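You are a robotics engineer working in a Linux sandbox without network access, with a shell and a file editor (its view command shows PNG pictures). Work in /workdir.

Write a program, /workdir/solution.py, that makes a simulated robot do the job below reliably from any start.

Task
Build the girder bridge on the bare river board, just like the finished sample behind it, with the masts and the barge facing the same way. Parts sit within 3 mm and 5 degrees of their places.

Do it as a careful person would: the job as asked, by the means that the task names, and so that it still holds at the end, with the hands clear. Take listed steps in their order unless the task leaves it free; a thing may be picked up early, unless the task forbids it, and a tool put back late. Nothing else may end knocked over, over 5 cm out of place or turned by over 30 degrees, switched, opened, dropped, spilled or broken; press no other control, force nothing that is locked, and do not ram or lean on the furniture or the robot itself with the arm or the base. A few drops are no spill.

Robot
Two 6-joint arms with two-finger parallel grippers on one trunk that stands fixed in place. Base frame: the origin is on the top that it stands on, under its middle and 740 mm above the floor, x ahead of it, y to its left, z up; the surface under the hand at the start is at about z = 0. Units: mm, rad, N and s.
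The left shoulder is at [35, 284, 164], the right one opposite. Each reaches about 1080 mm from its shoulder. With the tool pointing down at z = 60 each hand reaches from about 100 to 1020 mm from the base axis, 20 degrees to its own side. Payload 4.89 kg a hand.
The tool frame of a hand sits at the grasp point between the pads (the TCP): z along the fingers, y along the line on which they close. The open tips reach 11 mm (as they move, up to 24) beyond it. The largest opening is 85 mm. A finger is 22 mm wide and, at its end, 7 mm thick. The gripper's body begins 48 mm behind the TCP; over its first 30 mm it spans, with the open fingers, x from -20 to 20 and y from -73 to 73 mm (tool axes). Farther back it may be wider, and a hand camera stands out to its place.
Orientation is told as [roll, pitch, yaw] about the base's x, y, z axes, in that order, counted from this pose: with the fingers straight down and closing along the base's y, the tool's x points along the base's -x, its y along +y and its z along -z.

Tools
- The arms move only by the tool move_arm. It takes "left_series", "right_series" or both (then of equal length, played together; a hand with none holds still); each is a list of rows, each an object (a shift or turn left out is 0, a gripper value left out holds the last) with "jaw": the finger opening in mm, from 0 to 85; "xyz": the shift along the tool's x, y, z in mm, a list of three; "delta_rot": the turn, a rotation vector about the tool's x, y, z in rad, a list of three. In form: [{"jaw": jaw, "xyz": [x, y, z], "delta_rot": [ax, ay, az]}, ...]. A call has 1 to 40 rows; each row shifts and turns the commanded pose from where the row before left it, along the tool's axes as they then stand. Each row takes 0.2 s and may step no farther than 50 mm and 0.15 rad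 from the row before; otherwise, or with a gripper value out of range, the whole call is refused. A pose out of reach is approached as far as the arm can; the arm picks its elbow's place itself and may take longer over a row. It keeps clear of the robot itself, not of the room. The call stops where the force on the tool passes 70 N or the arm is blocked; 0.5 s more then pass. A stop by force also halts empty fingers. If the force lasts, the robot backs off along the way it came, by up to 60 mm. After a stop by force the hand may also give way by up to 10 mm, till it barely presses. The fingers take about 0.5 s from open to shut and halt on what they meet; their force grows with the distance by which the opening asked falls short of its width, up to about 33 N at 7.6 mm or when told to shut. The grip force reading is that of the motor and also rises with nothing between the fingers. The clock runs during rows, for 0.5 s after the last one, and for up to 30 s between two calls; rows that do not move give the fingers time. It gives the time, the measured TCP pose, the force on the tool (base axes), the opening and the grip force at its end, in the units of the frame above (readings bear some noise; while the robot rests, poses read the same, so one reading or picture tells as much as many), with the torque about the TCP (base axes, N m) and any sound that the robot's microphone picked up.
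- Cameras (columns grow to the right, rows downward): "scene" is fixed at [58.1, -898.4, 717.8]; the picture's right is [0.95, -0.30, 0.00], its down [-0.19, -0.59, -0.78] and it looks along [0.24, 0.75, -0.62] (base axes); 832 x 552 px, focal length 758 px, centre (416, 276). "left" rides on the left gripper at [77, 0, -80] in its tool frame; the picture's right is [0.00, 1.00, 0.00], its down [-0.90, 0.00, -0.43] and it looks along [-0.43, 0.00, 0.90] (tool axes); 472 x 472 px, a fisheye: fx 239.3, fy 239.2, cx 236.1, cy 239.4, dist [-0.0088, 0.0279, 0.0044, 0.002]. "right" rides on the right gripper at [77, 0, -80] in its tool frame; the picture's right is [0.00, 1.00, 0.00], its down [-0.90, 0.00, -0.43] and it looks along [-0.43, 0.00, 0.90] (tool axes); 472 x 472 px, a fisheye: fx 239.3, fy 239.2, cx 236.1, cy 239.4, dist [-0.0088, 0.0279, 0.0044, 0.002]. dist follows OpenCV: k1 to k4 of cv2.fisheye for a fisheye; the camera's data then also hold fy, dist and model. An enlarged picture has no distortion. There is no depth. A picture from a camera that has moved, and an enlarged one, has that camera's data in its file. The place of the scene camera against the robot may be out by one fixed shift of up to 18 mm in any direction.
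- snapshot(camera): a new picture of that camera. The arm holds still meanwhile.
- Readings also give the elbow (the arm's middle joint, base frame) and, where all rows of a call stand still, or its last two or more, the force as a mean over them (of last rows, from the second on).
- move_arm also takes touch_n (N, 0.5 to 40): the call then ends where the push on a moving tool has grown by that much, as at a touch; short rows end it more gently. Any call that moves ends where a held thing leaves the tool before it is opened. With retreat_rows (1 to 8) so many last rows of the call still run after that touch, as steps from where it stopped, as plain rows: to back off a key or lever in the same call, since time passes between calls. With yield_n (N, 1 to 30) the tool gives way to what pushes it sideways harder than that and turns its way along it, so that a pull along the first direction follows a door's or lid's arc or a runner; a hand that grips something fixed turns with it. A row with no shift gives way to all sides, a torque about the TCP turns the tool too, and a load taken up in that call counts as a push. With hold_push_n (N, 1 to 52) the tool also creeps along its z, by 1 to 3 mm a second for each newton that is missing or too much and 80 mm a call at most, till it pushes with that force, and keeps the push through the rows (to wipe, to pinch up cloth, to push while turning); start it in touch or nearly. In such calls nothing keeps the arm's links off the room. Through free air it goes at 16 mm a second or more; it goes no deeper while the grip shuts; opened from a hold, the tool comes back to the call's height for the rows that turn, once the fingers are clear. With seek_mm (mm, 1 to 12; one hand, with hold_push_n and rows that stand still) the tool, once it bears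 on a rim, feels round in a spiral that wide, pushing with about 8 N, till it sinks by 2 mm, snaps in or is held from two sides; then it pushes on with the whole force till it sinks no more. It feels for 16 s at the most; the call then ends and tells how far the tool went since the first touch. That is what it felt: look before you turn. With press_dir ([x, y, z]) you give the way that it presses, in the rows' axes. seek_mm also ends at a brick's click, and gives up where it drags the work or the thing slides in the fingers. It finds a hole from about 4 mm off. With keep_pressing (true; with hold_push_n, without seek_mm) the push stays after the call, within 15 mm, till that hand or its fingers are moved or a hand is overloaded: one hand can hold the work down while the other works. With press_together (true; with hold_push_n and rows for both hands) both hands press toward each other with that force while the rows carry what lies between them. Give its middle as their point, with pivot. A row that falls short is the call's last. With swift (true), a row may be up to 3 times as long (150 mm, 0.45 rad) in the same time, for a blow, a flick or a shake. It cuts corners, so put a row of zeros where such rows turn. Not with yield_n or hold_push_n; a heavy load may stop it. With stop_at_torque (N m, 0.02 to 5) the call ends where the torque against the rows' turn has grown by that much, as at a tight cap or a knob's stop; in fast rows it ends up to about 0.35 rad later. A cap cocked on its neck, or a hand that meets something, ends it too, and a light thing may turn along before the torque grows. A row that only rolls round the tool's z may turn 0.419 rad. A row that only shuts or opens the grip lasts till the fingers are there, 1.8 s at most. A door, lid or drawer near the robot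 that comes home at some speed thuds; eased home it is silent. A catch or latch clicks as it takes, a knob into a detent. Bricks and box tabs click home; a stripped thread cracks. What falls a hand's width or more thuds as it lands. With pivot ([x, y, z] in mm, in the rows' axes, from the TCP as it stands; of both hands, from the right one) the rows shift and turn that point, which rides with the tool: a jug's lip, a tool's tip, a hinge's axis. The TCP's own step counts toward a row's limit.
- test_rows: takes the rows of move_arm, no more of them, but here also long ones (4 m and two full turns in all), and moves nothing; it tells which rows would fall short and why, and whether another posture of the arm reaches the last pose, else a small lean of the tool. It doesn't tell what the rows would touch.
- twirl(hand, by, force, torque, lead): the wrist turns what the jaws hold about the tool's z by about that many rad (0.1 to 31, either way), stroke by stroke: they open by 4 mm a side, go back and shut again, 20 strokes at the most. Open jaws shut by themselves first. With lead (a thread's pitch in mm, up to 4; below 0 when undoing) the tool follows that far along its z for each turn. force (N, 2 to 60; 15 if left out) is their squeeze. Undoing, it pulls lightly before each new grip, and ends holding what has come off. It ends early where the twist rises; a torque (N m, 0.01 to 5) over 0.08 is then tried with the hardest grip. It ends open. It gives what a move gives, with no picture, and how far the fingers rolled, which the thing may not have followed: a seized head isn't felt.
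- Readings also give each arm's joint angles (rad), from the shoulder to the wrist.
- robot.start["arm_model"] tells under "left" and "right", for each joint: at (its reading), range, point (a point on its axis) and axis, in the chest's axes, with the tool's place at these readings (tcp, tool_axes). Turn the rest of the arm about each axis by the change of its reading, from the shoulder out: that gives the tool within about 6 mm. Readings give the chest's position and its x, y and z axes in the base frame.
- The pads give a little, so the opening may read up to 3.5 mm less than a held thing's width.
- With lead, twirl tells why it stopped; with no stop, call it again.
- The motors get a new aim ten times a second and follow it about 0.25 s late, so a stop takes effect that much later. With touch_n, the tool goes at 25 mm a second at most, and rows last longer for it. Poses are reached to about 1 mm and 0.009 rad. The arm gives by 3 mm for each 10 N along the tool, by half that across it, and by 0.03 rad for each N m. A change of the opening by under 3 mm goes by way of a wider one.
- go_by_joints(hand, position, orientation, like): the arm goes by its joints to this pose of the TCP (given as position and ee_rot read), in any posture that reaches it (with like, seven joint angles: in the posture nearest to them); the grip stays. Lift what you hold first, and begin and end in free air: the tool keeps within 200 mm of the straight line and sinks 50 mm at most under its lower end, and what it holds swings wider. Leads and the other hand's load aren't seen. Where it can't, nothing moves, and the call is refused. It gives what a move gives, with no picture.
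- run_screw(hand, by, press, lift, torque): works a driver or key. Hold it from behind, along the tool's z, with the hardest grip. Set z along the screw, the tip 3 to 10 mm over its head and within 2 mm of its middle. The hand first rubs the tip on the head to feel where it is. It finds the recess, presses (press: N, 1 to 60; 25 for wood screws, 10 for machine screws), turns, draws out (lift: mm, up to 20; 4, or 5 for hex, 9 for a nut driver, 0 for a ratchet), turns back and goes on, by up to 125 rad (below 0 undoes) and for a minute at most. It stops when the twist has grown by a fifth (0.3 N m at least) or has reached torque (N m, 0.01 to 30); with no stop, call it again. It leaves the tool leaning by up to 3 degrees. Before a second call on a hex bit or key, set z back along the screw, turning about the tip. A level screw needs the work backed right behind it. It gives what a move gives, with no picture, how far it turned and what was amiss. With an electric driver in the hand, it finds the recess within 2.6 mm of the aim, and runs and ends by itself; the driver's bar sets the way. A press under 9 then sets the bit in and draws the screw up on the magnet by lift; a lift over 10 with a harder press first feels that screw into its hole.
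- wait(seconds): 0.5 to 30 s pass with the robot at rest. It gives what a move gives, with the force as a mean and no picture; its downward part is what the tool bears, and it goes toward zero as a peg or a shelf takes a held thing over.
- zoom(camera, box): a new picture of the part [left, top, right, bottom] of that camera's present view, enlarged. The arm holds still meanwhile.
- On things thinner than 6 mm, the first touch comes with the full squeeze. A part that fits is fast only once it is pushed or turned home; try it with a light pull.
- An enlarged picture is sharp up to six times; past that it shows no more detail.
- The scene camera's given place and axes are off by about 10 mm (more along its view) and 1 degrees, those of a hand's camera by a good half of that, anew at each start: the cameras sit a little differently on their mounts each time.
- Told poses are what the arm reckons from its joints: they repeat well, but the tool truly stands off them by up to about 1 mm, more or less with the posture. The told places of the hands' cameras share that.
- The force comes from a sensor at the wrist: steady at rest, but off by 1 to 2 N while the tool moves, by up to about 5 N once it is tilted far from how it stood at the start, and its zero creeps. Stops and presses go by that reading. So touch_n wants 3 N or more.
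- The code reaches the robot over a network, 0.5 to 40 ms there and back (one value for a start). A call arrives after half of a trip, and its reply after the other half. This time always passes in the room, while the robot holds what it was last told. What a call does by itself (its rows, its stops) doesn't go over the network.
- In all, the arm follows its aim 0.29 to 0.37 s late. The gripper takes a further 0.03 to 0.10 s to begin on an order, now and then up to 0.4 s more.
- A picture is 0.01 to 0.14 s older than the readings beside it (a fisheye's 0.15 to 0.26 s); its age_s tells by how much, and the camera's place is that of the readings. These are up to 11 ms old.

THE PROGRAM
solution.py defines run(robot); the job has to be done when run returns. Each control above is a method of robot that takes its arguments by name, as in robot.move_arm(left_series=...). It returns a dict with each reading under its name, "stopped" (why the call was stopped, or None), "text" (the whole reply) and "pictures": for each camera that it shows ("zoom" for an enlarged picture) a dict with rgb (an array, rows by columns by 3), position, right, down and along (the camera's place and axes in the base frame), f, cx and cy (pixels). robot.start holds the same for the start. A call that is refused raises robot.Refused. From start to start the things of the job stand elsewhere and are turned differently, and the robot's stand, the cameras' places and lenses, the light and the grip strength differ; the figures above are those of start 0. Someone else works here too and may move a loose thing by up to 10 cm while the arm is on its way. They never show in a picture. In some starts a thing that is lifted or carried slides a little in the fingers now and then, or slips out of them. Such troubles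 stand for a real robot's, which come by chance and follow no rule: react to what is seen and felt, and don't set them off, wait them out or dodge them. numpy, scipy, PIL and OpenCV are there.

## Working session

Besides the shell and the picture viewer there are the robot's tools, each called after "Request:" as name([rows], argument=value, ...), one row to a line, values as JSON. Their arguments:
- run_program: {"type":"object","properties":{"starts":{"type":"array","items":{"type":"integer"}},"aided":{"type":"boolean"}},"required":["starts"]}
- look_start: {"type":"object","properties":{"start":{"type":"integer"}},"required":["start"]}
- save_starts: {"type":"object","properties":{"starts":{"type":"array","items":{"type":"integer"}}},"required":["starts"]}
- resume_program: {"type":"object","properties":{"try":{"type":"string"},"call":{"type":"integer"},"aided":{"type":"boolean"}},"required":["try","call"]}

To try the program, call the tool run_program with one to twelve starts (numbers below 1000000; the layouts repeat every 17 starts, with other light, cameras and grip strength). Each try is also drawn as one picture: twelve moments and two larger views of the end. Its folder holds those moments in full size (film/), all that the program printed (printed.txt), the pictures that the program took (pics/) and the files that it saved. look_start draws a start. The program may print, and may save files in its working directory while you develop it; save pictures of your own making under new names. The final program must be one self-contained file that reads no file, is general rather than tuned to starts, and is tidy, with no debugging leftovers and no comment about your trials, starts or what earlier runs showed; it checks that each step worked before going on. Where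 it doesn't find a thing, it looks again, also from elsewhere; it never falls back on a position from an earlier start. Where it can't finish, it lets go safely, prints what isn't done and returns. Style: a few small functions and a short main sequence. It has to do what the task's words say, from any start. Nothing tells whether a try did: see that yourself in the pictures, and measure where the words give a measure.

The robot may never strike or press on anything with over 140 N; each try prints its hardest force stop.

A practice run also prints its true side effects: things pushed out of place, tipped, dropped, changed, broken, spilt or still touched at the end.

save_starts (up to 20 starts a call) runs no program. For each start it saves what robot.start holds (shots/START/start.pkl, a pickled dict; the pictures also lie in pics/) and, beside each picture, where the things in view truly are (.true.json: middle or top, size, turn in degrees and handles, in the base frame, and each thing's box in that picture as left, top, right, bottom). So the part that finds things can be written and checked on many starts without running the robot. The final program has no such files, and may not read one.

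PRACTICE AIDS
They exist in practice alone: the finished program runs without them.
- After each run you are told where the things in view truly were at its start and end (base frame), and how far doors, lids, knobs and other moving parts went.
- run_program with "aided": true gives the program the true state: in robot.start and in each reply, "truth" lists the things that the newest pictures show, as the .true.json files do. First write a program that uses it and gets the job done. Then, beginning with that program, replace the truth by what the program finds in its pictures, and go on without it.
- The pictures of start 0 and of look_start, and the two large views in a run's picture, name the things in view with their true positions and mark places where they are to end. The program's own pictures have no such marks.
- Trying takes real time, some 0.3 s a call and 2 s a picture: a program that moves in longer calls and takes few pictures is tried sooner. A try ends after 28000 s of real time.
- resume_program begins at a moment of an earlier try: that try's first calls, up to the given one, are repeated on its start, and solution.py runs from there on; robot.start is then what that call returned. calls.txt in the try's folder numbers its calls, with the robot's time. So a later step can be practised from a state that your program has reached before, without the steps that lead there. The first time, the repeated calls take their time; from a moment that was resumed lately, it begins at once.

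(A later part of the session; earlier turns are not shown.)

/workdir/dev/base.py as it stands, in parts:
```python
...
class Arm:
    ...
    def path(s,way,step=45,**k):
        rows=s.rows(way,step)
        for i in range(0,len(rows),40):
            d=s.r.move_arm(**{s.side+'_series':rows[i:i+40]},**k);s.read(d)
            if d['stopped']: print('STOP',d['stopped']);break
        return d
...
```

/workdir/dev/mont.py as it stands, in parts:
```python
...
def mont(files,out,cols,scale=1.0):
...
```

```bash
cd /workdir; cat dev/sample.py; cat dev/base.py; cat dev/lay.py; cat dev/mont.py
```

```text
src=open('dev/dims.py').read().split("ims=[]")[0]
import sys;sys.argv=['','-0.5']
import io,contextlib
with contextlib.redirect_stdout(io.StringIO()): exec(src)
def fit(S,T,views,sd,sigs,others=()):
    for sig in sigs:
        H=np.diag(1/np.array(sd)**2);g=np.zeros(6)
        for v in views:
            e=visible_edges(S,T,v,others)
            if len(e)<3: continue
            M=apply(T,S.mids[e]);px=v.f/np.linalg.norm(M-v.T[:3,3],axis=1).mean();s=max(sig*px,.6)
            ac,wh,st=edge_peaks(v,M,S.spans[e]@T[:3,:3].T,int(3*s)+1)
            w=st*np.exp(-wh**2/2/s**2);r=(w*wh).sum(1)/(w.sum(1)+1e-9);w=w.sum(1)/(w.sum(1)+.3)
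            J=pixel_slopes(v,M,ac,T);H+=J.T@(J*w[:,None]);g+=J.T@(w*r)
        T=T@twist(np.linalg.solve(H,g))
    return T
def back(v,uv,z):
    r=v.T[:3,:3]@np.r_[(np.array(uv)-v.centre)/v.f,1];return v.T[:3,3]+r*(z-v.T[2,3])/r[2]
print('table edge',back(V[42],(30,223),0),back(V[44],(440,226),0))
for z in (34,38,42,46): print(z,back(V[42],(142,56),z),back(V[44],(324,55),z))
print('plinth',back(V[42],(124,22),30),back(V[44],(343,22),30))
pickle.dump((V,P),open('/tmp/V.pkl','wb')) if 0 else 0
N={'pier':('pier',pose(0,6,12)),'barge':('barge',pose(-62,-48,12,np.pi))}
for s,y in((1,0),(-1,np.pi)):
    A=pose(160*s,6,12,y);Dk=pose(75.5*s,6,56)
    N[f'ab{s}']=('abut',A);N[f'mast{s}']=('mast',A@pose(10,21,54));N[f'deck{s}']=('deck',Dk);N[f'brace{s}']=('brace',Dk@pose(0,0,72))
    N[f'g{s}a']=('girder',Dk@pose(0,-24.5,10));N[f'g{s}b']=('girder',Dk@pose(0,24.5,10,np.pi))
N['board']=('board',pose())
ALL=Shape([(apply(T,p),c) for k,T in N.values() for p,c in SH[k].solids])
best=[]
for z in (22,24,26,28,30):
    a=back(V[42],(142,56),z+12);T=fit(ALL,pose(a[0]+60,-50.3,z,-np.pi/2),V[42:45],[3,3,3,.001,.001,.01],[1,.7,.5,.3]);print(z,T[:3,3],np.degrees(yaw_of(T)))
T0=fit(ALL,pose(back(V[42],(142,56),38)[0]+60,-50.3,26,-np.pi/2),V[42:45],[3,3,3,.001,.001,.01],[2,2,2,1.5,1,1,.7,.5,.3,.2,.2]);print(T0[:3,3])
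for n,(k,T) in N.items():
    F=fit(SH[k],T0@T,V[42:45]+[V[39],V[40]],[3,3,.01,.0001,.0001,.01],[1.5,1.5,1,1,.7,.5,.3,.2,.2],[(SH[kk],T0@TT) for nn,(kk,TT) in N.items() if nn!=n]);print(n,untwist(inv(T0@T)@F))
import numpy as np, pickle, time, cv2
from scipy.spatial.transform import Rotation as Rot
R0=np.diag([-1.,1,-1])
def rot(yaw=0,pitch=0,roll=0): return Rot.from_euler('xyz',[roll,pitch,yaw]).as_matrix()@R0
class Arm:
    def __init__(s,robot,side):
        s.r=robot;s.side=side;s.last=robot.start;s.read(robot.start);s.cp=s.p.copy();s.cR=s.R.copy()
    def read(s,d):
        s.last=d
        s.p=np.array(d[s.side+'_position'],float);s.R=Rot.from_euler('xyz',d[s.side+'_ee_rot']).as_matrix()@R0
        s.f=np.array(d[s.side+'_force']);s.w=d[s.side+'_width']
    def rows(s,way,step=45,astep=0.14):
        p,R=s.p,s.R;out=[]
        for q,Q,jaw in way:
            q=np.array(q,float);Q=R if Q is None else Q
            rv=Rot.from_matrix(R.T@Q).as_rotvec()
            n=max(1,int(np.ceil(max(np.linalg.norm(q-p)/step,np.linalg.norm(rv)/astep))))
            for i in range(n):
                Ri=R@Rot.from_rotvec(rv*i/n).as_matrix()
                row={'xyz':(Ri.T@(q-p)/n).tolist(),'delta_rot':(rv/n).tolist()}
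                if jaw is not None: row['jaw']=jaw
                out.append(row)
            p,R=q,Q
        return out
    def go(s,q,Q=None,jaw=None,step=45,**k):
        return s.path([(q,Q,jaw)],step=step,**k)
    def path(s,way,step=45,**k):
        rows=s.rows(way,step)
        for i in range(0,len(rows),40):
            d=s.r.move_arm(**{s.side+'_series':rows[i:i+40]},**k);s.read(d)
            if d['stopped']: print('STOP',d['stopped']);break
        return d
    def raw(s,rows,**k):
        d=s.r.move_arm(**{s.side+'_series':rows},**k);s.read(d);return d
def project(c,P):
    P=np.atleast_2d(P)-c['position'];x=P@c['right'];y=P@c['down'];z=P@c['along']
    if c.get('model')=='fisheye':
        r=np.hypot(x,y);t=np.arctan2(r,z);k=c['dist'];td=t*(1+k[0]*t**2+k[1]*t**4+k[2]*t**6+k[3]*t**8);s=td/np.maximum(r,1e-9)
        return np.c_[c['cx']+c['f']*x*s,c['cy']+c['fy']*y*s]
    return np.c_[c['cx']+c['f']*x/z,c['cy']+c.get('fy',c['f'])*y/z]
OUT=[]
def look(robot,a,target,dist,az,el,size,name,extra=()):
    Q=rot(yaw=az,pitch=-(np.pi/2-el)+0.443)
    along=Q@np.array([-0.4287,0,0.9034]);c=np.array(target)-dist*along
    p=c-Q@np.array([77,0,-80.])
    a.go(p,Q);a.read(robot.wait(seconds=0.6))
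    shot(robot,a,target,size,name)
    for t,s,n in extra: shot(robot,a,t,s,n)
def shot(robot,a,target,size,name):
    c=dict(robot.start['pictures'][a.side]);c0=c
    R0_=Rot.from_euler('xyz',robot.start[a.side+'_ee_rot']).as_matrix()@R0;p0=np.array(robot.start[a.side+'_position'])
    M=a.R@R0_.T
    c={**c,'position':a.p+M@(c0['position']-p0),'right':M@c0['right'],'down':M@c0['down'],'along':M@c0['along']}
    u=project(c,np.array(target,float))[0];h=size/np.linalg.norm(c['position']-target)*239/2
    box=[int(u[0]-h),int(u[1]-h),int(u[0]-h)+int(2*h),int(u[1]-h)+int(2*h)]
    try: z=robot.zoom(camera=a.side,box=box)
    except robot.Refused as e: print('refused',name,box,e);return
    pic=z['pictures']['zoom']
    print(len(OUT),name,box,a.p,list(z.keys()) if len(OUT)==0 else '',{k:(v if k!='rgb' else v.shape) for k,v in pic.items() if k in('f','cx','cy','rgb')})
    OUT.append(dict(name=name,side=a.side,pic=pic,p=a.p,R=a.R,box=box,w=a.w,q=a.last[a.side+'_joint angles']))
    pickle.dump(OUT,open('ex.pkl','wb'))
import json,glob,pickle
for s in range(17):
    T={}
    for c in ['scene','left','right']:
        d=json.load(open(f'shots/{s}/pics/000_{c}.true.json'))
        for t in d['things']:
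            T[(t['name'],tuple(t['centre']))]=t
    st=pickle.load(open(f'shots/{s}/start.pkl','rb'))
    print('---',s,st['left_position'],st['right_position'],st['pictures']['scene']['position'])
    for k in sorted(T): 
        t=T[k]; print('  ',t['name'],t['centre'],t['yaw'],t['size'] if s==0 else '',t['tilt'] or '',[ (a,b) for a,b in t.items() if a not in('name','centre','size','yaw','tilt','foot_top_z','box')] or '')
import sys,cv2,numpy as np
def mont(files,out,cols,scale=1.0):
    ims=[cv2.imread(f) if isinstance(f,str) else f for f in files]
    ims=[cv2.resize(i,None,fx=scale,fy=scale,interpolation=cv2.INTER_AREA if scale<1 else cv2.INTER_CUBIC) for i in ims]
    h=max(i.shape[0] for i in ims);w=max(i.shape[1] for i in ims)
    rows=(len(ims)+cols-1)//cols
    M=np.zeros((rows*h,cols*w,3),np.uint8)
    for k,i in enumerate(ims):
        M[k//cols*h:k//cols*h+i.shape[0],k%cols*w:k%cols*w+i.shape[1]]=i
    cv2.imwrite(out,M)
if __name__=='__main__':
    mont(sys.argv[4:],sys.argv[1],int(sys.argv[2]),float(sys.argv[3]))
```

```bash
cd /workdir; cat dev/dims.py; python dev/lay.py | head -120; ls runs/004_start0 runs/004_start0/pics | head -80
```

```text
import sys,pickle
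sys.path.insert(0,'dev')
from mont import mont
exec(open('src/p1_geom.py').read());exec(open('src/p3_fit.py').read());exec(open('dev/pmodels.py').read())
np.set_printoptions(suppress=True,precision=2,linewidth=200)
O=pickle.load(open('runs/004_start0/ex.pkl','rb'))
X=np.r_[4.04,1.44,4.34,np.radians([-.594,-.113,-.375])]
FING=Shape([box(pm(13),(s*41,s*75),(-50,13),'hand') for s in(-1,1)],100)
def view(o):
    c=o['pic'];T=np.eye(4);T[:3,:3]=Rotation.from_matrix(np.c_[c['right'],c['down'],c['along']]).as_matrix();T[:3,3]=c['position']-[.85,.9,.94]
    H=np.eye(4);H[:3,:3]=o['R'];H[:3,3]=o['p']
    v=View(c['rgb'],T@twist(X),c['f'],np.array([c['cx'],c['cy']])+CO,[(FING,H)]);v.key=tuple(o['p']);return v
CO=float(sys.argv[1])
V=[view(o) for o in O]
d=np.radians
OBJ=dict(board=pose(279,-50,.2,d(-90)),abut=pose(416,-344,.2,d(125)),pier=pose(489,-89,.2,d(169)),deck=pose(404,-213,.2,d(-78)),brace=pose(523,-478,.2,d(129)),
 girder=pose(316,-384,.2,d(84))@pose(0,5.5),mast=pose(469,11,.2,d(-46))@pose(0,9),barge=pose(484,-284,.2,d(96)))
P={k:dict(v[1]) for k,v in PM.items()}
keys=sorted({v.key for v in V});idx={};n=6
for k in keys: idx[k]=n;n+=6
for k in OBJ: idx[k]=n;n+=6+len(P[k])
prior=np.zeros(n);prior[:6]=[3]*3+[.01]*3
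for k in keys: prior[idx[k]:idx[k]+6]=[.2]*3+[.0006]*3
for k in OBJ: prior[idx[k]:idx[k]+6+len(P[k])]=[3,3,.15,.0005,.0005,.03]+[1.]*len(P[k])
tot=np.zeros(n)
def pieces(solids,topo):
    return np.array([solids[k][0][a]*(1-t)+solids[k][0][b]*t for k,a,b,t in topo])
def topo(shape):
    out=[]
    for k,(points,_) in enumerate(shape.solids):
        hull=ConvexHull(points)
        for i,j in zip(*np.nonzero(hull.neighbors>np.arange(hull.nsimplex)[:,None])):
            a_,m=hull.equations[[i,hull.neighbors[i,j]],:3]
            if a_@m<.9999:
                a,b=np.delete(hull.simplices[i],j);c=int(np.ceil(np.linalg.norm(points[b]-points[a])/6));out+=[(k,a,b,(q+.5)/c) for q in range(c)]
    return out
for it,sig in enumerate([1.2,1,.8,.6,.5,.4,.3,.25,.2,.2,.15,.15]):
    H=np.diag(1/prior**2);g=-tot/prior**2
    SH={k:Shape(PM[k][0](P[k])) for k in OBJ};res={}
    for k in OBJ:
        S=SH[k];tp=topo(S);D=np.array([(pieces(PM[k][0]({**P[k],q:P[k][q]+.01}),tp)-S.mids)/.01 for q in P[k]]);T=OBJ[k]
        for vi,v in enumerate(V):
            if not v.holds(v.project(apply(T,S.middle)),-60 if k!='board' else -400): continue
            e=visible_edges(S,T,v,[(SH[j],OBJ[j]) for j in OBJ if j!=k])
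            if len(e)<5: continue
            M=apply(T,S.mids[e]);px=v.f/np.linalg.norm(M-v.T[:3,3],axis=1).mean();s=max(sig*px,.6)
            ac,wh,st=edge_peaks(v,M,S.spans[e]@T[:3,:3].T,int(3*s)+1)
            w=st*np.exp(-wh**2/2/s**2);r=(w*wh).sum(1)/(w.sum(1)+1e-9);w=w.sum(1)/(w.sum(1)+.3)
            w*=np.clip(np.linalg.norm(S.spans[e],axis=1)/5,.3,1)
            J=np.zeros((len(e),n));Jo=pixel_slopes(v,M,ac,T);Jc=-pixel_slopes(v,M,ac,v.T)
            J[:,:6]=Jc;J[:,idx[v.key]:idx[v.key]+6]=Jc;J[:,idx[k]:idx[k]+6]=Jo;J[:,idx[k]+6:idx[k]+6+len(D)]=np.einsum('qnk,nk->nq',D[:,e],Jo[:,:3])
            w=w/.7**2;H+=J.T@(J*w[:,None]);g+=J.T@(w*r);res.setdefault(k,[]).append((vi,len(e),round(float(np.mean(w*.49)),2),round(float(np.sqrt((w*r*r).sum()/w.sum())),2)))
    x=np.linalg.solve(H,g);tot+=x
    for v in V: v.T=v.T@twist(x[:6]+x[idx[v.key]:idx[v.key]+6])
    for k in OBJ:
        OBJ[k]=OBJ[k]@twist(x[idx[k]:idx[k]+6])
        for j,q in enumerate(P[k]): P[k][q]+=x[idx[k]+6+j]
sd=np.sqrt(np.diag(np.linalg.inv(H)))
print('mount',(X+tot[:6])[:3],np.degrees((X+tot[:6])[3:]),sd[:3]);A=np.array([tot[idx[k]:idx[k]+6] for k in keys]);print('view rms',A[:,:3].std(0),A[:,3:].std(0)*1000)
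for k in OBJ:
    print(k,OBJ[k][:3,3],np.degrees(yaw_of(OBJ[k])).round(2),'rms',np.mean([r[3] for r in res[k]]).round(2));print('   ',' '.join(f'{q}={P[k][q]:.2f}'+('?' if sd[idx[k]+6+j]>.15 else '') for j,q in enumerate(P[k])))
ims=[]
for vi in [2,3,11,19,23,34,13,24,26,27,30,41]:
    v=V[vi];im=cv2.resize(v.rgb[...,::-1],None,fx=2,fy=2,interpolation=cv2.INTER_CUBIC)
    for k in OBJ:
        S=SH[k];T=OBJ[k];e=visible_edges(S,T,v,[(SH[j],OBJ[j]) for j in OBJ if j!=k])
        for a,b in zip(v.project(apply(T,S.mids[e]-S.spans[e]*.3)),v.project(apply(T,S.mids[e]+S.spans[e]*.3))):
            cv2.line(im,tuple(((a*2+.5)*16).astype(int)),tuple(((b*2+.5)*16).astype(int)),(255,0,255),1,cv2.LINE_AA,4)
    ims.append(im)
mont(ims,'/tmp/m.png',4,.5)
--- 0 [589.3, 185.7, 292.0] [498.1, -258.0, 283.9] [  58.1 -898.4  717.8]
   black headlamp [406.0, 477.0, 10.0] 160.0 [14.0, 13.0, 20.0]  
   catenary mast [469.0, 11.0, 43.0] -46.0 [18.0, 32.0, 86.0]  
   catenary mast [504.0, 101.0, 43.0] 1.0 [18.0, 32.0, 86.0]  
   green side girder [159.0, -267.0, 35.0] -91.0 [146.0, 20.0, 69.0]  
   green side girder [267.0, 251.0, 35.0] -99.0 [146.0, 20.0, 69.0]  
   green side girder [316.0, -384.0, 35.0] 84.0 [146.0, 20.0, 69.0]  
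   green side girder [322.0, 271.0, 35.0] 91.0 [146.0, 20.0, 69.0]  
   green top brace [96.0, 121.0, 5.0] -37.0 [88.0, 58.0, 9.0]  
   green top brace [523.0, -478.0, 5.0] 129.0 [88.0, 58.0, 9.0]  
   red barge [484.0, -284.0, 10.0] 96.0 [59.0, 18.0, 19.0]  
   river board [279.0, -50.0, 10.0] -90.0 [380.0, 120.0, 20.0]  
   stone abutment [388.0, 296.0, 31.0] -8.0 [48.0, 56.0, 62.0]  
   stone abutment [416.0, -344.0, 31.0] 125.0 [48.0, 56.0, 62.0]  
   stone pier [489.0, -89.0, 26.0] 169.0 [28.0, 56.0, 52.0]  
   track deck [398.0, 122.0, 9.0] -91.0 [150.0, 58.0, 17.0]  
   track deck [404.0, -213.0, 9.0] -78.0 [150.0, 58.0, 17.0]  
--- 1 [532.5, 175.8, 256.2] [559.8, -325.2, 325.4] [  77.5 -720.8  684. ]
   black headlamp [455.0, 527.0, 10.0] 160.0   
   catenary mast [524.0, 166.0, 43.0] -112.0   
   catenary mast [556.0, 95.0, 43.0] -85.0   
   green side girder [186.0, 291.0, 35.0] 77.0   
   green side girder [225.0, -289.0, 35.0] -98.0   
   green side girder [318.0, 346.0, 35.0] 93.0   
   green side girder [422.0, -279.0, 35.0] 90.0   
   green top brace [328.0, -338.0, 5.0] -157.0   
   green top brace [461.0, 342.0, 5.0] 113.0   
   red barge [531.0, -135.0, 10.0] -111.0   
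   river board [329.0, 0.0, 10.0] -90.0   
   stone abutment [154.0, -194.0, 31.0] -154.0   
   stone abutment [612.0, 237.0, 31.0] -151.0   
   stone pier [456.0, 2.0, 26.0] -129.0   
   track deck [450.0, 175.0, 9.0] -82.0   
   track deck [555.0, -301.0, 9.0] -91.0   
--- 2 [561.7, 278.4, 246.1] [529.8, -284.2, 344.2] [-424.2 -739.5 1549.7]
   black headlamp [396.0, 535.0, 10.0] -160.0   
   black headlamp [456.0, 527.0, 10.0] 160.0   
   catenary mast [437.0, 272.0, 43.0] -137.0   
   catenary mast [551.0, 108.0, 43.0] -78.0   
   green side girder [183.0, 301.0, 35.0] -130.0   
   green side girder [304.0, 294.0, 35.0] 94.0   
   green side girder [308.0, -290.0, 35.0] -105.0   
   green side girder [385.0, -317.0, 35.0] -72.0   
   green top brace [118.0, -176.0, 5.0] 54.0   
   green top brace [405.0, 452.0, 5.0] -87.0   
   red barge [482.0, -189.0, 10.0] -67.0   
   stone abutment [448.0, 79.0, 31.0] -143.0   
   stone abutment [464.0, -27.0, 31.0] -6.0   
   stone pier [165.0, 41.0, 26.0] 128.0   
   track deck [525.0, -328.0, 9.0] -34.0   
   track deck [587.0, 282.0, 9.0] -17.0   
--- 3 [557.5, 229.9, 274.0] [632.3, -383.5, 293.9] [ 56.7 711.3 671.7]
   black headlamp [455.0, 527.0, 10.0] 160.0   
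   catenary mast [521.0, 61.0, 43.0] -104.0   
   catenary mast [547.0, -18.0, 43.0] 88.0   
   green side girder [189.0, 202.0, 35.0] -83.0   
   green side girder [215.0, -300.0, 35.0] -121.0   
   green side girder [326.0, -304.0, 35.0] 77.0   
   green side girder [340.0, 329.0, 35.0] 86.0   
   green top brace [410.0, 311.0, 5.0] -91.0   
   green top brace [436.0, -402.0, 5.0] 47.0   
   red barge [557.0, -84.0, 10.0] -87.0   
   river board [329.0, 0.0, 10.0] -90.0   
   stone abutment [526.0, 292.0, 31.0] 83.0   
   stone abutment [569.0, -355.0, 31.0] 119.0   
   stone pier [471.0, 5.0, 26.0] -80.0   
   track deck [457.0, 129.0, 9.0] -90.0   
   track deck [459.0, -152.0, 9.0] -79.0   
--- 4 [560.8, 21.9, 258.1] [474.9, -441.3, 260.1] [ 174.9 -980.2  391.3]
   catenary mast [486.0, 70.0, 43.0] -153.0   
   catenary mast [514.0, 17.0, 43.0] -83.0   
   green side girder [229.0, 152.0, 35.0] 80.0   
   green side girder [310.0, -452.0, 35.0] -83.0   
   green side girder [337.0, 190.0, 35.0] 91.0   
   green side girder [391.0, -392.0, 35.0] 100.0   
   green top brace [460.0, 338.0, 5.0] -143.0   
   green top brace [482.0, -523.0, 5.0] -1.0   
   red barge [544.0, -238.0, 10.0] -51.0   
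   river board [329.0, -100.0, 10.0] -90.0   
   stone abutment [491.0, -64.0, 31.0] -100.0   
   stone abutment [579.0, -322.0, 31.0] -25.0   
   stone pier [452.0, -353.0, 26.0] -166.0   
   track deck [450.0, -190.0, 9.0] -79.0   
   track deck [593.0, 223.0, 9.0] -12.0   
--- 5 [647.2, 261.2, 283.9] [571.2, -300.9, 325.1] [103.1 761.9 645.2]
   black headlamp [455.0, 527.0, 10.0] 160.0   
   catenary mast [521.0, 208.0, 43.0] -150.0   
   catenary mast [528.0, 88.0, 43.0] 84.0   
   green side girder [209.0, 250.0, 35.0] -119.0   
   green side girder [243.0, -303.0, 35.0] -104.0   
   green side girder [339.0, 322.0, 35.0] 90.0   
   green side girder [401.0, -278.0, 35.0] -109.0   
   green top brace [408.0, -476.0, 5.0] -1.0   
   green top brace [477.0, 410.0, 5.0] 108.0   
   red barge [529.0, -100.0, 10.0] -96.0   
   stone abutment [522.0, -410.0, 31.0] 84.0   
   stone abutment [649.0, 265.0, 31.0] -42.0   
   stone pier [550.0, -207.0, 26.0] -119.0   
   track deck [440.0, 150.0, 9.0] -92.0   
   track deck [459.0, -79.0, 9.0] -99.0   
--- 6 [386.8, -36.1, 343.9] [350.6, -896.4, 328.7] [-87.3  57.2 912.1]
   black headlamp [396.0, 35.0, 10.0] -160.0   
   black headlamp [456.0, 27.0, 10.0] 160.0   
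   catenary mast [477.0, -300.0, 43.0] -142.0   
   catenary mast [557.0, -434.0, 43.0] 178.0   
   green side girder [250.0, -206.0, 35.0] 100.0   
   green side girder [288.0, -804.0, 35.0] -102.0   
   green side girder [396.0, -198.0, 35.0] 77.0   
   green side girder [413.0, -826.0, 35.0] 76.0   
   green top brace [470.0, -76.0, 5.0] -4.0   
   green top brace [596.0, -836.0, 5.0] -70.0   
   red barge [483.0, -679.0, 10.0] -156.0   
   stone abutment [141.0, -899.0, 31.0] 25.0   
   stone abutment [172.0, -210.0, 31.0] 103.0   
   stone pier [507.0, -169.0, 26.0] -13.0   
   track deck [173.0, -722.0, 9.0] 76.0   
   track deck [471.0, -433.0, 9.0] -76.0   
--- 7 [469.0, 308.1, 297.9] [552.5, -97.5, 259.7] [-57.5 968.3 475.7]
   black headlamp [296.0, 585.0, 10.0] -160.0   
   black headlamp [356.0, 577.0, 10.0] 160.0   
runs/004_start0:
calls.txt
ex.pkl
film
film.png
pics
printed.txt
solution.py

runs/004_start0/pics:
000_left.json
000_left.png
000_right.json
000_right.png
000_scene.json
000_scene.png
005_zoom.json
005_zoom.png
006_zoom.json
006_zoom.png
007_zoom.json
007_zoom.png
010_zoom.json
010_zoom.png
014_zoom.json
014_zoom.png
018_zoom.json
018_zoom.png
021_zoom.json
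021_zoom.png
025_zoom.json
025_zoom.png
029_zoom.json
029_zoom.png
030_zoom.json
030_zoom.png
031_zoom.json
031_zoom.png
034_zoom.json
034_zoom.png
035_zoom.json
035_zoom.png
036_zoom.json
036_zoom.png
040_zoom.json
040_zoom.png
041_zoom.json
041_zoom.png
042_zoom.json
042_zoom.png
046_zoom.json
046_zoom.png
047_zoom.json
047_zoom.png
050_zoom.json
050_zoom.png
051_zoom.json
051_zoom.png
055_zoom.json
055_zoom.png
056_zoom.json
056_zoom.png
060_zoom.json
060_zoom.png
061_zoom.json
061_zoom.png
064_zoom.json
064_zoom.png
068_zoom.json
068_zoom.png
072_zoom.json
072_zoom.png
076_zoom.json
076_zoom.png
079_zoom.json
079_zoom.png
083_zoom.json
083_zoom.png
086_zoom.json
086_zoom.png
```

View /workdir/start0/pics/000_scene.png

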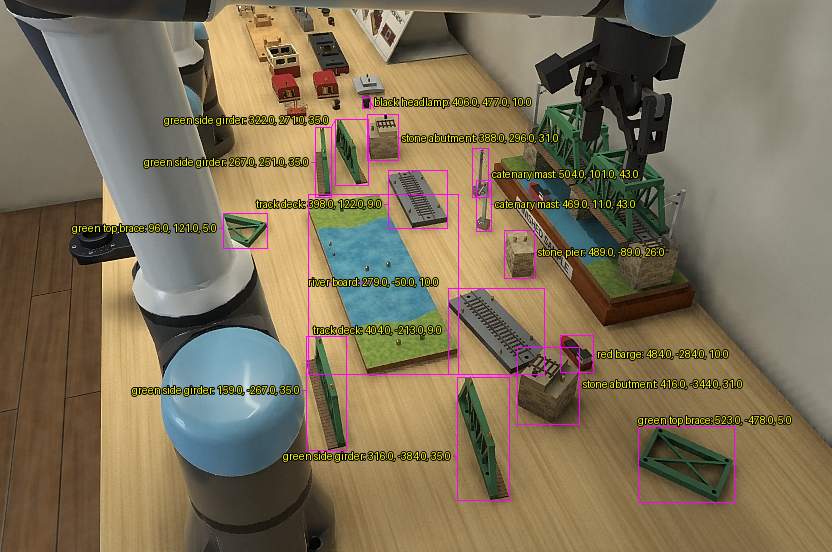

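```bash
cd /workdir; python - <<'E'
import pickle,sys,cv2
sys.path.insert(0,'dev')
from mont import mont
O=pickle.load(open('runs/004_start0/ex.pkl','rb'))
for i,o in enumerate(O): print(i,o['name'],o['box'],end=' | ')
mont([O[i]['pic']['rgb'][...,::-1].copy() for i in [0,2,11,19,23,34,13,24,26,39,42,43]],'/tmp/m.png',4,1)
E
python dev/lay.py | sed -n 120,400p | grep -v headlamp
```

```text
0 board [140, 142, 330, 332] | 1 boardR [74, 181, 189, 296] | 2 boardL [282, 179, 397, 294] | 3 board [140, 142, 330, 332] | 4 board [140, 141, 331, 332] | 5 board [140, 142, 331, 333] | 6 board [140, 115, 338, 313] | 7 board [139, 119, 335, 315] | 8 deck [141, 144, 327, 330] | 9 abut [45, 197, 152, 304] | 10 barge [125, 276, 205, 356] | 11 deck [141, 144, 327, 330] | 12 abut [54, 210, 157, 313] | 13 barge [141, 258, 210, 327] | 14 deck [142, 144, 328, 330] | 15 abut [104, 23, 259, 178] | 16 barge [88, 141, 178, 231] | 17 abut [172, 173, 297, 298] | 18 barge [252, 262, 332, 342] | 19 abut [173, 175, 297, 299] | 20 barge [251, 228, 322, 299] | 21 abut [172, 175, 296, 299] | 22 barge [281, 148, 369, 236] | 23 abut [173, 175, 297, 299] | 24 barge [164, 240, 234, 310] | 25 girder [145, 147, 324, 326] | 26 girder [143, 148, 327, 332] | 27 girder [154, 136, 337, 319] | 28 girder [145, 147, 324, 326] | 29 brace [153, 185, 305, 337] | 30 brace [158, 159, 312, 313] | 31 brace [156, 160, 311, 315] | 32 pier [181, 183, 288, 290] | 33 mast [279, 156, 400, 277] | 34 pier [180, 182, 288, 290] | 35 mast [281, 163, 409, 291] | 36 pier [181, 182, 289, 290] | 37 mast [242, 242, 345, 345] | 38 mast [176, 177, 295, 296] | 39 mast [175, 178, 294, 297] | 40 mast [176, 177, 295, 296] | 41 mast [175, 178, 294, 297] | 42 sample [157, 159, 315, 317] | 43 sample [154, 158, 313, 317] | 44 sample [156, 157, 315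, 316] |    catenary mast [355.0, 229.0, 43.0] -8.0   
   catenary mast [403.0, 207.0, 43.0] -98.0   
   green side girder [79.0, 259.0, 35.0] -35.0   
   green side girder [232.0, 337.0, 35.0] 101.0   
   green side girder [274.0, -286.0, 35.0] 74.0   
   green top brace [401.0, 492.0, 5.0] 145.0   
   green top brace [462.0, -322.0, 5.0] 65.0   
   red barge [456.0, -59.0, 10.0] -91.0   
   river board [229.0, 50.0, 10.0] -90.0   
   stone abutment [371.0, 330.0, 31.0] -53.0   
   stone abutment [373.0, -214.0, 31.0] 1.0   
   stone pier [464.0, 335.0, 26.0] 47.0   
   track deck [345.0, -71.0, 9.0] -83.0   
   track deck [377.0, 100.0, 9.0] -94.0   
--- 8 [568.2, 233.8, 270.2] [536.8, -163.8, 248.2] [ 168.  -751.3  658.5]
   catenary mast [477.0, 53.0, 43.0] -84.0   
   catenary mast [543.0, 85.0, 43.0] 118.0   
   green side girder [276.0, -323.0, 35.0] -89.0   
   green side girder [280.0, 297.0, 35.0] -105.0   
   green side girder [328.0, -326.0, 35.0] 92.0   
   green side girder [362.0, 318.0, 35.0] 105.0   
   green top brace [115.0, -236.0, 5.0] 32.0   
   green top brace [582.0, 384.0, 5.0] 125.0   
   red barge [538.0, -91.0, 10.0] -74.0   
   river board [329.0, 0.0, 10.0] -90.0   
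   stone abutment [478.0, -377.0, 31.0] -142.0   
   stone abutment [618.0, 261.0, 31.0] 5.0   
   stone pier [555.0, 4.0, 26.0] -162.0   
   track deck [464.0, 256.0, 9.0] 93.0   
   track deck [467.0, -176.0, 9.0] -93.0   
--- 9 [573.6, 182.3, 316.6] [555.0, -315.3, 256.6] [ 65.7 838.9 665.8]
   catenary mast [511.0, 86.0, 43.0] 116.0   
   catenary mast [547.0, -28.0, 43.0] -20.0   
   green side girder [211.0, -309.0, 35.0] -88.0   
   green side girder [293.0, 315.0, 35.0] -110.0   
   green side girder [331.0, -342.0, 35.0] 95.0   
   green side girder [390.0, 285.0, 35.0] -117.0   
   green top brace [393.0, 428.0, 5.0] 109.0   
   green top brace [432.0, -297.0, 5.0] -140.0   
   red barge [548.0, -161.0, 10.0] 102.0   
   river board [329.0, 0.0, 10.0] -90.0   
   stone abutment [465.0, 12.0, 31.0] -150.0   
   stone abutment [533.0, 291.0, 31.0] -107.0   
   stone pier [212.0, -8.0, 26.0] 14.0   
   track deck [186.0, 170.0, 9.0] 85.0   
   track deck [565.0, -289.0, 9.0] -79.0   
--- 10 [586.9, 544.2, 256.0] [558.8, -44.8, 345.0] [ -14.6 -726.4  641.1]
   catenary mast [438.0, 209.0, 43.0] 70.0   
   catenary mast [441.0, 155.0, 43.0] -57.0   
   green side girder [189.0, 376.0, 35.0] -120.0   
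   green side girder [240.0, -242.0, 35.0] -127.0   
   green side girder [336.0, -186.0, 35.0] 86.0   
   green side girder [401.0, 384.0, 35.0] 77.0   
   green top brace [314.0, 506.0, 5.0] 87.0   
   green top brace [477.0, -342.0, 5.0] 152.0   
   grey cab roof [480.0, 705.0, 14.0] -95.0   
   red barge [508.0, 3.0, 10.0] -98.0   
   stone abutment [167.0, 160.0, 31.0] -130.0   
   stone abutment [485.0, -202.0, 31.0] -73.0   
   stone pier [189.0, 90.0, 26.0] 92.0   
   track deck [441.0, -70.0, 9.0] -96.0   
   track deck [546.0, 408.0, 9.0] 24.0   
--- 11 [536.8, 164.3, 341.2] [628.4, -351.9, 314.7] [ 63.6 765.3 763.2]
   catenary mast [410.0, 278.0, 43.0] 154.0   
   catenary mast [447.0, 228.0, 43.0] -91.0   
   green side girder [231.0, -292.0, 35.0] -95.0   
   green side girder [248.0, 332.0, 35.0] -99.0   
   green side girder [311.0, -242.0, 35.0] 93.0   
   green side girder [333.0, 399.0, 35.0] 108.0   
   green top brace [77.0, 238.0, 5.0] -57.0   
   green top brace [134.0, -220.0, 5.0] 108.0   
   red barge [474.0, -42.0, 10.0] -49.0   
   river board [279.0, 50.0, 10.0] -90.0   
   stone abutment [415.0, -195.0, 31.0] -95.0   
   stone abutment [479.0, 313.0, 31.0] -17.0   
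   stone pier [520.0, -172.0, 26.0] 1.0   
   track deck [396.0, -76.0, 9.0] -85.0   
   track deck [406.0, 113.0, 9.0] 73.0   
--- 12 [468.4, 308.4, 314.1] [548.8, -116.8, 310.7] [ -45.5   97.4 1063.2]
   catenary mast [538.0, 196.0, 43.0] -96.0   
   catenary mast [549.0, 90.0, 43.0] -54.0   
   green side girder [199.0, -230.0, 35.0] 63.0   
   green side girder [253.0, 296.0, 35.0] -130.0   
   green side girder [385.0, 327.0, 35.0] 71.0   
   green side girder [397.0, -298.0, 35.0] 129.0   
   green top brace [546.0, -274.0, 5.0] -53.0   
   green top brace [551.0, 415.0, 5.0] 13.0   
   red barge [542.0, -158.0, 10.0] -36.0   
   stone abutment [481.0, -2.0, 31.0] 172.0   
   stone abutment [562.0, 287.0, 31.0] 25.0   
   stone pier [465.0, 251.0, 26.0] 157.0   
   track deck [443.0, -128.0, 9.0] -94.0   
   track deck [455.0, 125.0, 9.0] -92.0   
--- 13 [474.8, -4.3, 250.3] [530.0, -503.7, 276.1] [  9.  684.1 668.7]
   catenary mast [455.0, 188.0, 43.0] -119.0   
   catenary mast [553.0, -72.0, 43.0] -62.0   
   green side girder [198.0, 197.0, 35.0] -87.0   
   green side girder [278.0, -413.0, 35.0] -64.0   
   green side girder [297.0, 202.0, 35.0] 106.0   
   green side girder [374.0, -396.0, 35.0] 80.0   
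   green top brace [514.0, 348.0, 5.0] -26.0   
   green top brace [539.0, -417.0, 5.0] 78.0   
   red barge [550.0, -257.0, 10.0] -105.0   
   river board [329.0, -100.0, 10.0] -90.0   
   stone abutment [446.0, -410.0, 31.0] -170.0   
   stone abutment [525.0, 168.0, 31.0] 15.0   
   stone pier [537.0, -165.0, 26.0] -103.0   
   track deck [443.0, -254.0, 9.0] -88.0   
   track deck [457.0, 4.0, 9.0] -86.0   
--- 14 [480.1, 290.6, 258.5] [518.2, -214.5, 332.9] [ -51.2 -869.2  467.2]
   catenary mast [372.0, 29.0, 43.0] -84.0   
   catenary mast [411.0, 122.0, 43.0] -12.0   
   green side girder [98.0, 238.0, 35.0] -111.0   
   green side girder [181.0, -310.0, 35.0] -84.0   
   green side girder [266.0, -308.0, 35.0] 63.0   
   green side girder [280.0, 309.0, 35.0] 91.0   
   green top brace [309.0, -458.0, 5.0] 90.0   
   green top brace [373.0, 384.0, 5.0] -121.0   
   red barge [442.0, -151.0, 10.0] -27.0   
   stone abutment [253.0, 449.0, 31.0] 134.0   
   stone abutment [367.0, -57.0, 31.0] 64.0   
   stone pier [350.0, 149.0, 26.0] -7.0   
   track deck [416.0, 267.0, 9.0] 4.0   
   track deck [449.0, -256.0, 9.0] -18.0   
--- 15 [511.1, 231.4, 321.3] [566.4, -254.9, 319.8] [ 105.4   80.6 1077.5]
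   catenary mast [485.0, 79.0, 43.0] -160.0   
   catenary mast [535.0, 135.0, 43.0] -38.0   
   green side girder [290.0, -342.0, 35.0] -61.0   
   green side girder [304.0, 285.0, 35.0] -75.0   
   green side girder [383.0, 333.0, 35.0] 104.0   
   green side girder [418.0, -288.0, 35.0] 122.0   
   green top brace [189.0, 290.0, 5.0] -8.0   
   green top brace [647.0, -288.0, 5.0] -91.0   
   red barge [553.0, -111.0, 10.0] -99.0   
   river board [329.0, 0.0, 10.0] -90.0   
   stone abutment [134.0, -212.0, 31.0] -102.0   
   stone abutment [292.0, 447.0, 31.0] 132.0   
   stone pier [537.0, -16.0, 26.0] -12.0   
   track deck [467.0, -114.0, 9.0] -92.0   
   track deck [508.0, 341.0, 9.0] 111.0   
--- 16 [575.5, 393.4, 328.2] [551.9, -101.0, 309.1] [  -9.6   40.9 1118.9]
   catenary mast [463.0, 146.0, 43.0] 67.0   
   catenary mast [528.0, 116.0, 43.0] -129.0   
   green side girder [179.0, -321.0, 35.0] -83.0   
   green side girder [315.0, 333.0, 35.0] -95.0   
   green side girder [350.0, -357.0, 35.0] -100.0   
   green side girder [395.0, 334.0, 35.0] 82.0   
   green top brace [462.0, -233.0, 5.0] -87.0   
   green top brace [541.0, 449.0, 5.0] -142.0   
   red barge [544.0, -20.0, 10.0] -64.0   
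   river board [329.0, 0.0, 10.0] -90.0   
   stone abutment [215.0, 349.0, 31.0] -36.0   
   stone abutment [498.0, -448.0, 31.0] -127.0   
   stone pier [176.0, 162.0, 26.0] -57.0   
   track deck [457.0, -61.0, 9.0] -83.0   
   track deck [556.0, 293.0, 9.0] 28.0   
```

View /tmp/m.png

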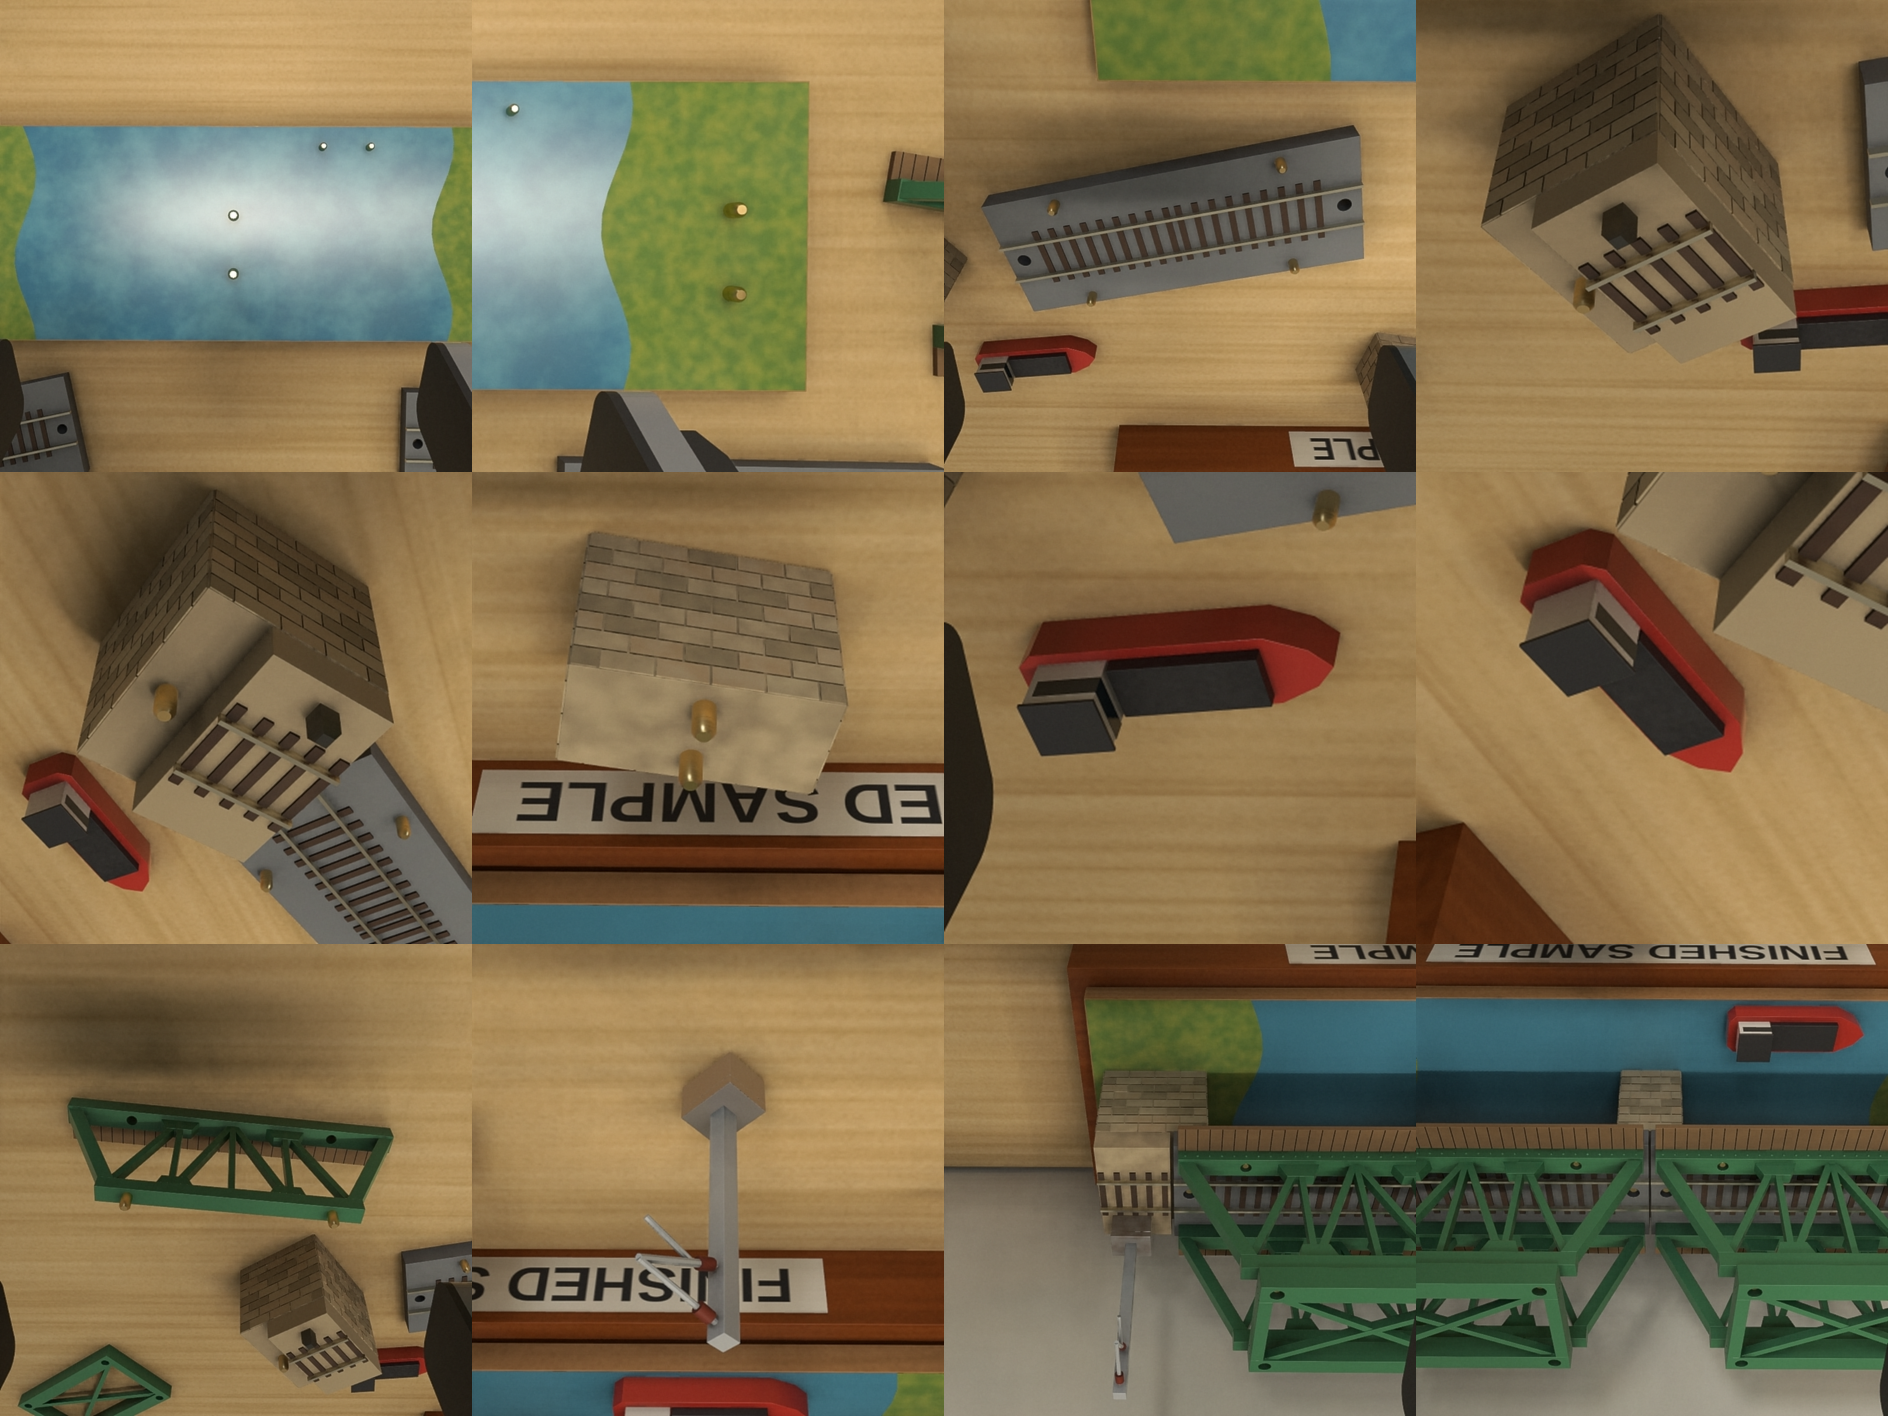

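```bash
cd /workdir; df -h . | tail -1; python - <<'E'
import pickle,numpy as np
st=pickle.load(open('shots/0/start.pkl','rb'))
print([k for k in st]); print(st['arm_model']['left'])
c=st['pictures']['left']; print({k:v for k,v in c.items() if k!='rgb'})
O=pickle.load(open('runs/004_start0/ex.pkl','rb'))
for i in [0,1,9,15,38]:
    o=O[i];p=o['pic'];b=o['box']
    # pinhole corners -> fisheye px
    def fe(u,v):
        x=(u-p['cx'])/p['f'];y=(v-p['cy'])/p['f'];r=np.hypot(x,y);t=np.arctan(r);k=c['dist'];td=t*(1+k[0]*t**2+k[1]*t**4+k[2]*t**6+k[3]*t**8)
        return round(c['cx']+c['f']*x*td/r,1),round(c['cy']+c['fy']*y*td/r,1)
    print(b,p['f'],p['cx'],p['cy'],[fe(*q) for q in [(0,0),(472,0),(0,472),(472,472),(236,236),(0,236),(236,0)]])
for s in range(17):
    st=pickle.load(open(f'shots/{s}/start.pkl','rb'));c=st['pictures']['right'];print(s,c['f'],c['cx'],c['cy'],c['dist'],c['rgb'].shape,st['left_ee_rot'],st['right_ee_rot'])
E
python dev/mont.py /tmp/m.png 5 0.47 $(for s in $(seq 0 16); do echo shots/$s/pics/000_scene.png; done)
```

```text
/dev/vda        252G  1.5G   80G   2% /
['stopped', 'text', 'time_s', 'left_position', 'left_ee_rot', 'left_force', 'left_torque', 'left_width', 'left_gripper_force', 'left_joint angles', 'left_elbow', 'right_position', 'right_ee_rot', 'right_force', 'right_torque', 'right_width', 'right_gripper_force', 'right_joint angles', 'right_elbow', 'chest position', 'chest axes', 'pictures', 'arm_model']
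{'at': [0.18326, 0.17558, 0.0, 1.51896, 1.69402, 1.57062, 0.18326], 'range': [[-2.96706, 2.96706], [-1.65806, 1.95477], [0.0, 0.0], [0.03491, 2.86234], [-1.15192, 4.76475], [-2.96706, 2.96706], [-3.05433, 3.05433]], 'point': [[60.0, 420.0, 0.0], [34.8, 284.3, 0.0], [34.8, 284.3, 0.0], [131.7, 399.6, 418.5], [514.2, 328.7, 370.1], [491.0, 203.8, 370.1], [589.3, 185.6, 270.1]], 'axis': [[0.0, 0.0, -1.0], [0.1823, 0.9832, 0.0], [0.0, 0.0, 0.0], [0.1823, 0.9832, 0.0], [-0.1823, -0.9832, 0.0], [0.9832, -0.1823, -0.0005], [0.0005, 0.0, 1.0]], 'slides': [False, False, False, False, False, False, False], 'tcp': [589.2, 185.6, 128.0], 'tool_axes': [[-1.0, 0.0, 0.0005], [0.0, 1.0, 0.0], [-0.0005, 0.0, -1.0]]}
{'position': array([512.5, 185. , 373. ]), 'right': array([ 1.2e-03,  1.0e+00, -5.0e-04]), 'down': array([ 9.034e-01, -9.000e-04,  4.287e-01]), 'along': array([ 0.4287, -0.001 , -0.9034]), 'f': 239.3, 'cx': 236.1, 'cy': 239.4, 'fy': 239.2, 'dist': array([-0.0088,  0.0279,  0.0044,  0.002 ]), 'model': 'fisheye', 'age_s': 0.26}
[140, 142, 330, 332] 529.3 238.9 242.4 [(np.float64(140.1), np.float64(142.0)), (np.float64(330.0), np.float64(141.8)), (np.float64(139.6), np.float64(332.1)), (np.float64(330.5), np.float64(332.3)), (np.float64(234.8), np.float64(236.5)), (np.float64(134.7), np.float64(236.7)), (np.float64(234.9), np.float64(136.7))]
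[74, 181, 189, 296] 759.3 623.3 239.4 [(np.float64(74.4), np.float64(177.3)), (np.float64(190.5), np.float64(167.3)), (np.float64(74.2), np.float64(299.8)), (np.float64(190.4), np.float64(309.6)), (np.float64(123.3), np.float64(238.4)), (np.float64(71.2), np.float64(238.5)), (np.float64(126.2), np.float64(171.5))]
[45, 197, 152, 304] 694.7 727.0 192.1 [(np.float64(43.6), np.float64(188.5)), (np.float64(153.8), np.float64(177.4)), (np.float64(46.1), np.float64(312.5)), (np.float64(155.7), np.float64(327.6)), (np.float64(88.9), np.float64(252.6)), (np.float64(41.3), np.float64(251.2)), (np.float64(91.2), np.float64(182.7))]
[104, 23, 259, 178] 408.4 385.7 579.3 [(np.float64(93.8), np.float64(25.8)), (np.float64(270.7), np.float64(7.1)), (np.float64(56.3), np.float64(189.4)), (np.float64(284.8), np.float64(178.8)), (np.float64(164.8), np.float64(75.9)), (np.float64(72.6), np.float64(93.9)), (np.float64(176.6), np.float64(9.4))]
[176, 177, 295, 296] 907.3 238.2 247.8 [(np.float64(176.1), np.float64(177.0)), (np.float64(295.1), np.float64(176.9)), (np.float64(175.8), np.float64(296.1)), (np.float64(295.3), np.float64(296.1)), (np.float64(235.5), np.float64(236.3)), (np.float64(174.7), np.float64(236.4)), (np.float64(235.5), np.float64(175.7))]
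0 239.3 236.1 239.4 [-0.0088  0.0279  0.0044  0.002 ] (472, 472, 3) [0.0, 0.0, 0.0] [0.0, 0.0, 0.0]
1 239.3 236.1 239.4 [-0.0088  0.0279  0.0044  0.002 ] (472, 472, 3) [0.0, 0.002, 0.0] [0.0, 0.0, 0.0]
2 239.3 236.1 239.4 [-0.0088  0.0279  0.0044  0.002 ] (472, 472, 3) [0.0, 0.0, 0.0] [0.0, 0.0, 0.0]
3 239.3 236.1 239.4 [-0.0088  0.0279  0.0044  0.002 ] (472, 472, 3) [0.0, -0.002, 0.0] [-0.002, 0.0, 0.0]
4 239.3 236.1 239.4 [-0.0088  0.0279  0.0044  0.002 ] (472, 472, 3) [0.0, -0.002, 0.002] [0.0, 0.002, 0.0]
5 239.3 236.1 239.4 [-0.0088  0.0279  0.0044  0.002 ] (472, 472, 3) [0.0, 0.0, -0.002] [0.0, 0.0, 0.002]
6 239.3 236.1 239.4 [-0.0088  0.0279  0.0044  0.002 ] (472, 472, 3) [0.0, 0.0, 0.0] [0.0, 0.0, 0.0]
7 239.3 236.1 239.4 [-0.0088  0.0279  0.0044  0.002 ] (472, 472, 3) [0.0, 0.0, 0.0] [0.0, -0.002, 0.0]
8 239.3 236.1 239.4 [-0.0088  0.0279  0.0044  0.002 ] (472, 472, 3) [-0.002, 0.0, 0.0] [0.0, 0.0, 0.0]
9 239.3 236.1 239.4 [-0.0088  0.0279  0.0044  0.002 ] (472, 472, 3) [0.0, 0.0, 0.0] [0.0, 0.0, 0.0]
10 239.3 236.1 239.4 [-0.0088  0.0279  0.0044  0.002 ] (472, 472, 3) [0.0, 0.0, 0.0] [0.0, 0.0, 0.0]
11 239.3 236.1 239.4 [-0.0088  0.0279  0.0044  0.002 ] (472, 472, 3) [0.0, 0.0, 0.0] [0.0, 0.0, 0.0]
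12 239.3 236.1 239.4 [-0.0088  0.0279  0.0044  0.002 ] (472, 472, 3) [-0.002, 0.0, 0.0] [0.002, 0.002, -0.002]
13 239.3 236.1 239.4 [-0.0088  0.0279  0.0044  0.002 ] (472, 472, 3) [0.0, 0.0, 0.002] [0.0, 0.0, 0.0]
14 239.3 236.1 239.4 [-0.0088  0.0279  0.0044  0.002 ] (472, 472, 3) [0.0, 0.0, 0.0] [0.0, 0.0, 0.0]
15 239.3 236.1 239.4 [-0.0088  0.0279  0.0044  0.002 ] (472, 472, 3) [0.0, 0.0, 0.0] [0.0, -0.002, -0.002]
16 239.3 236.1 239.4 [-0.0088  0.0279  0.0044  0.002 ] (472, 472, 3) [0.0, 0.0, -0.002] [0.0, 0.0, 0.0]
```

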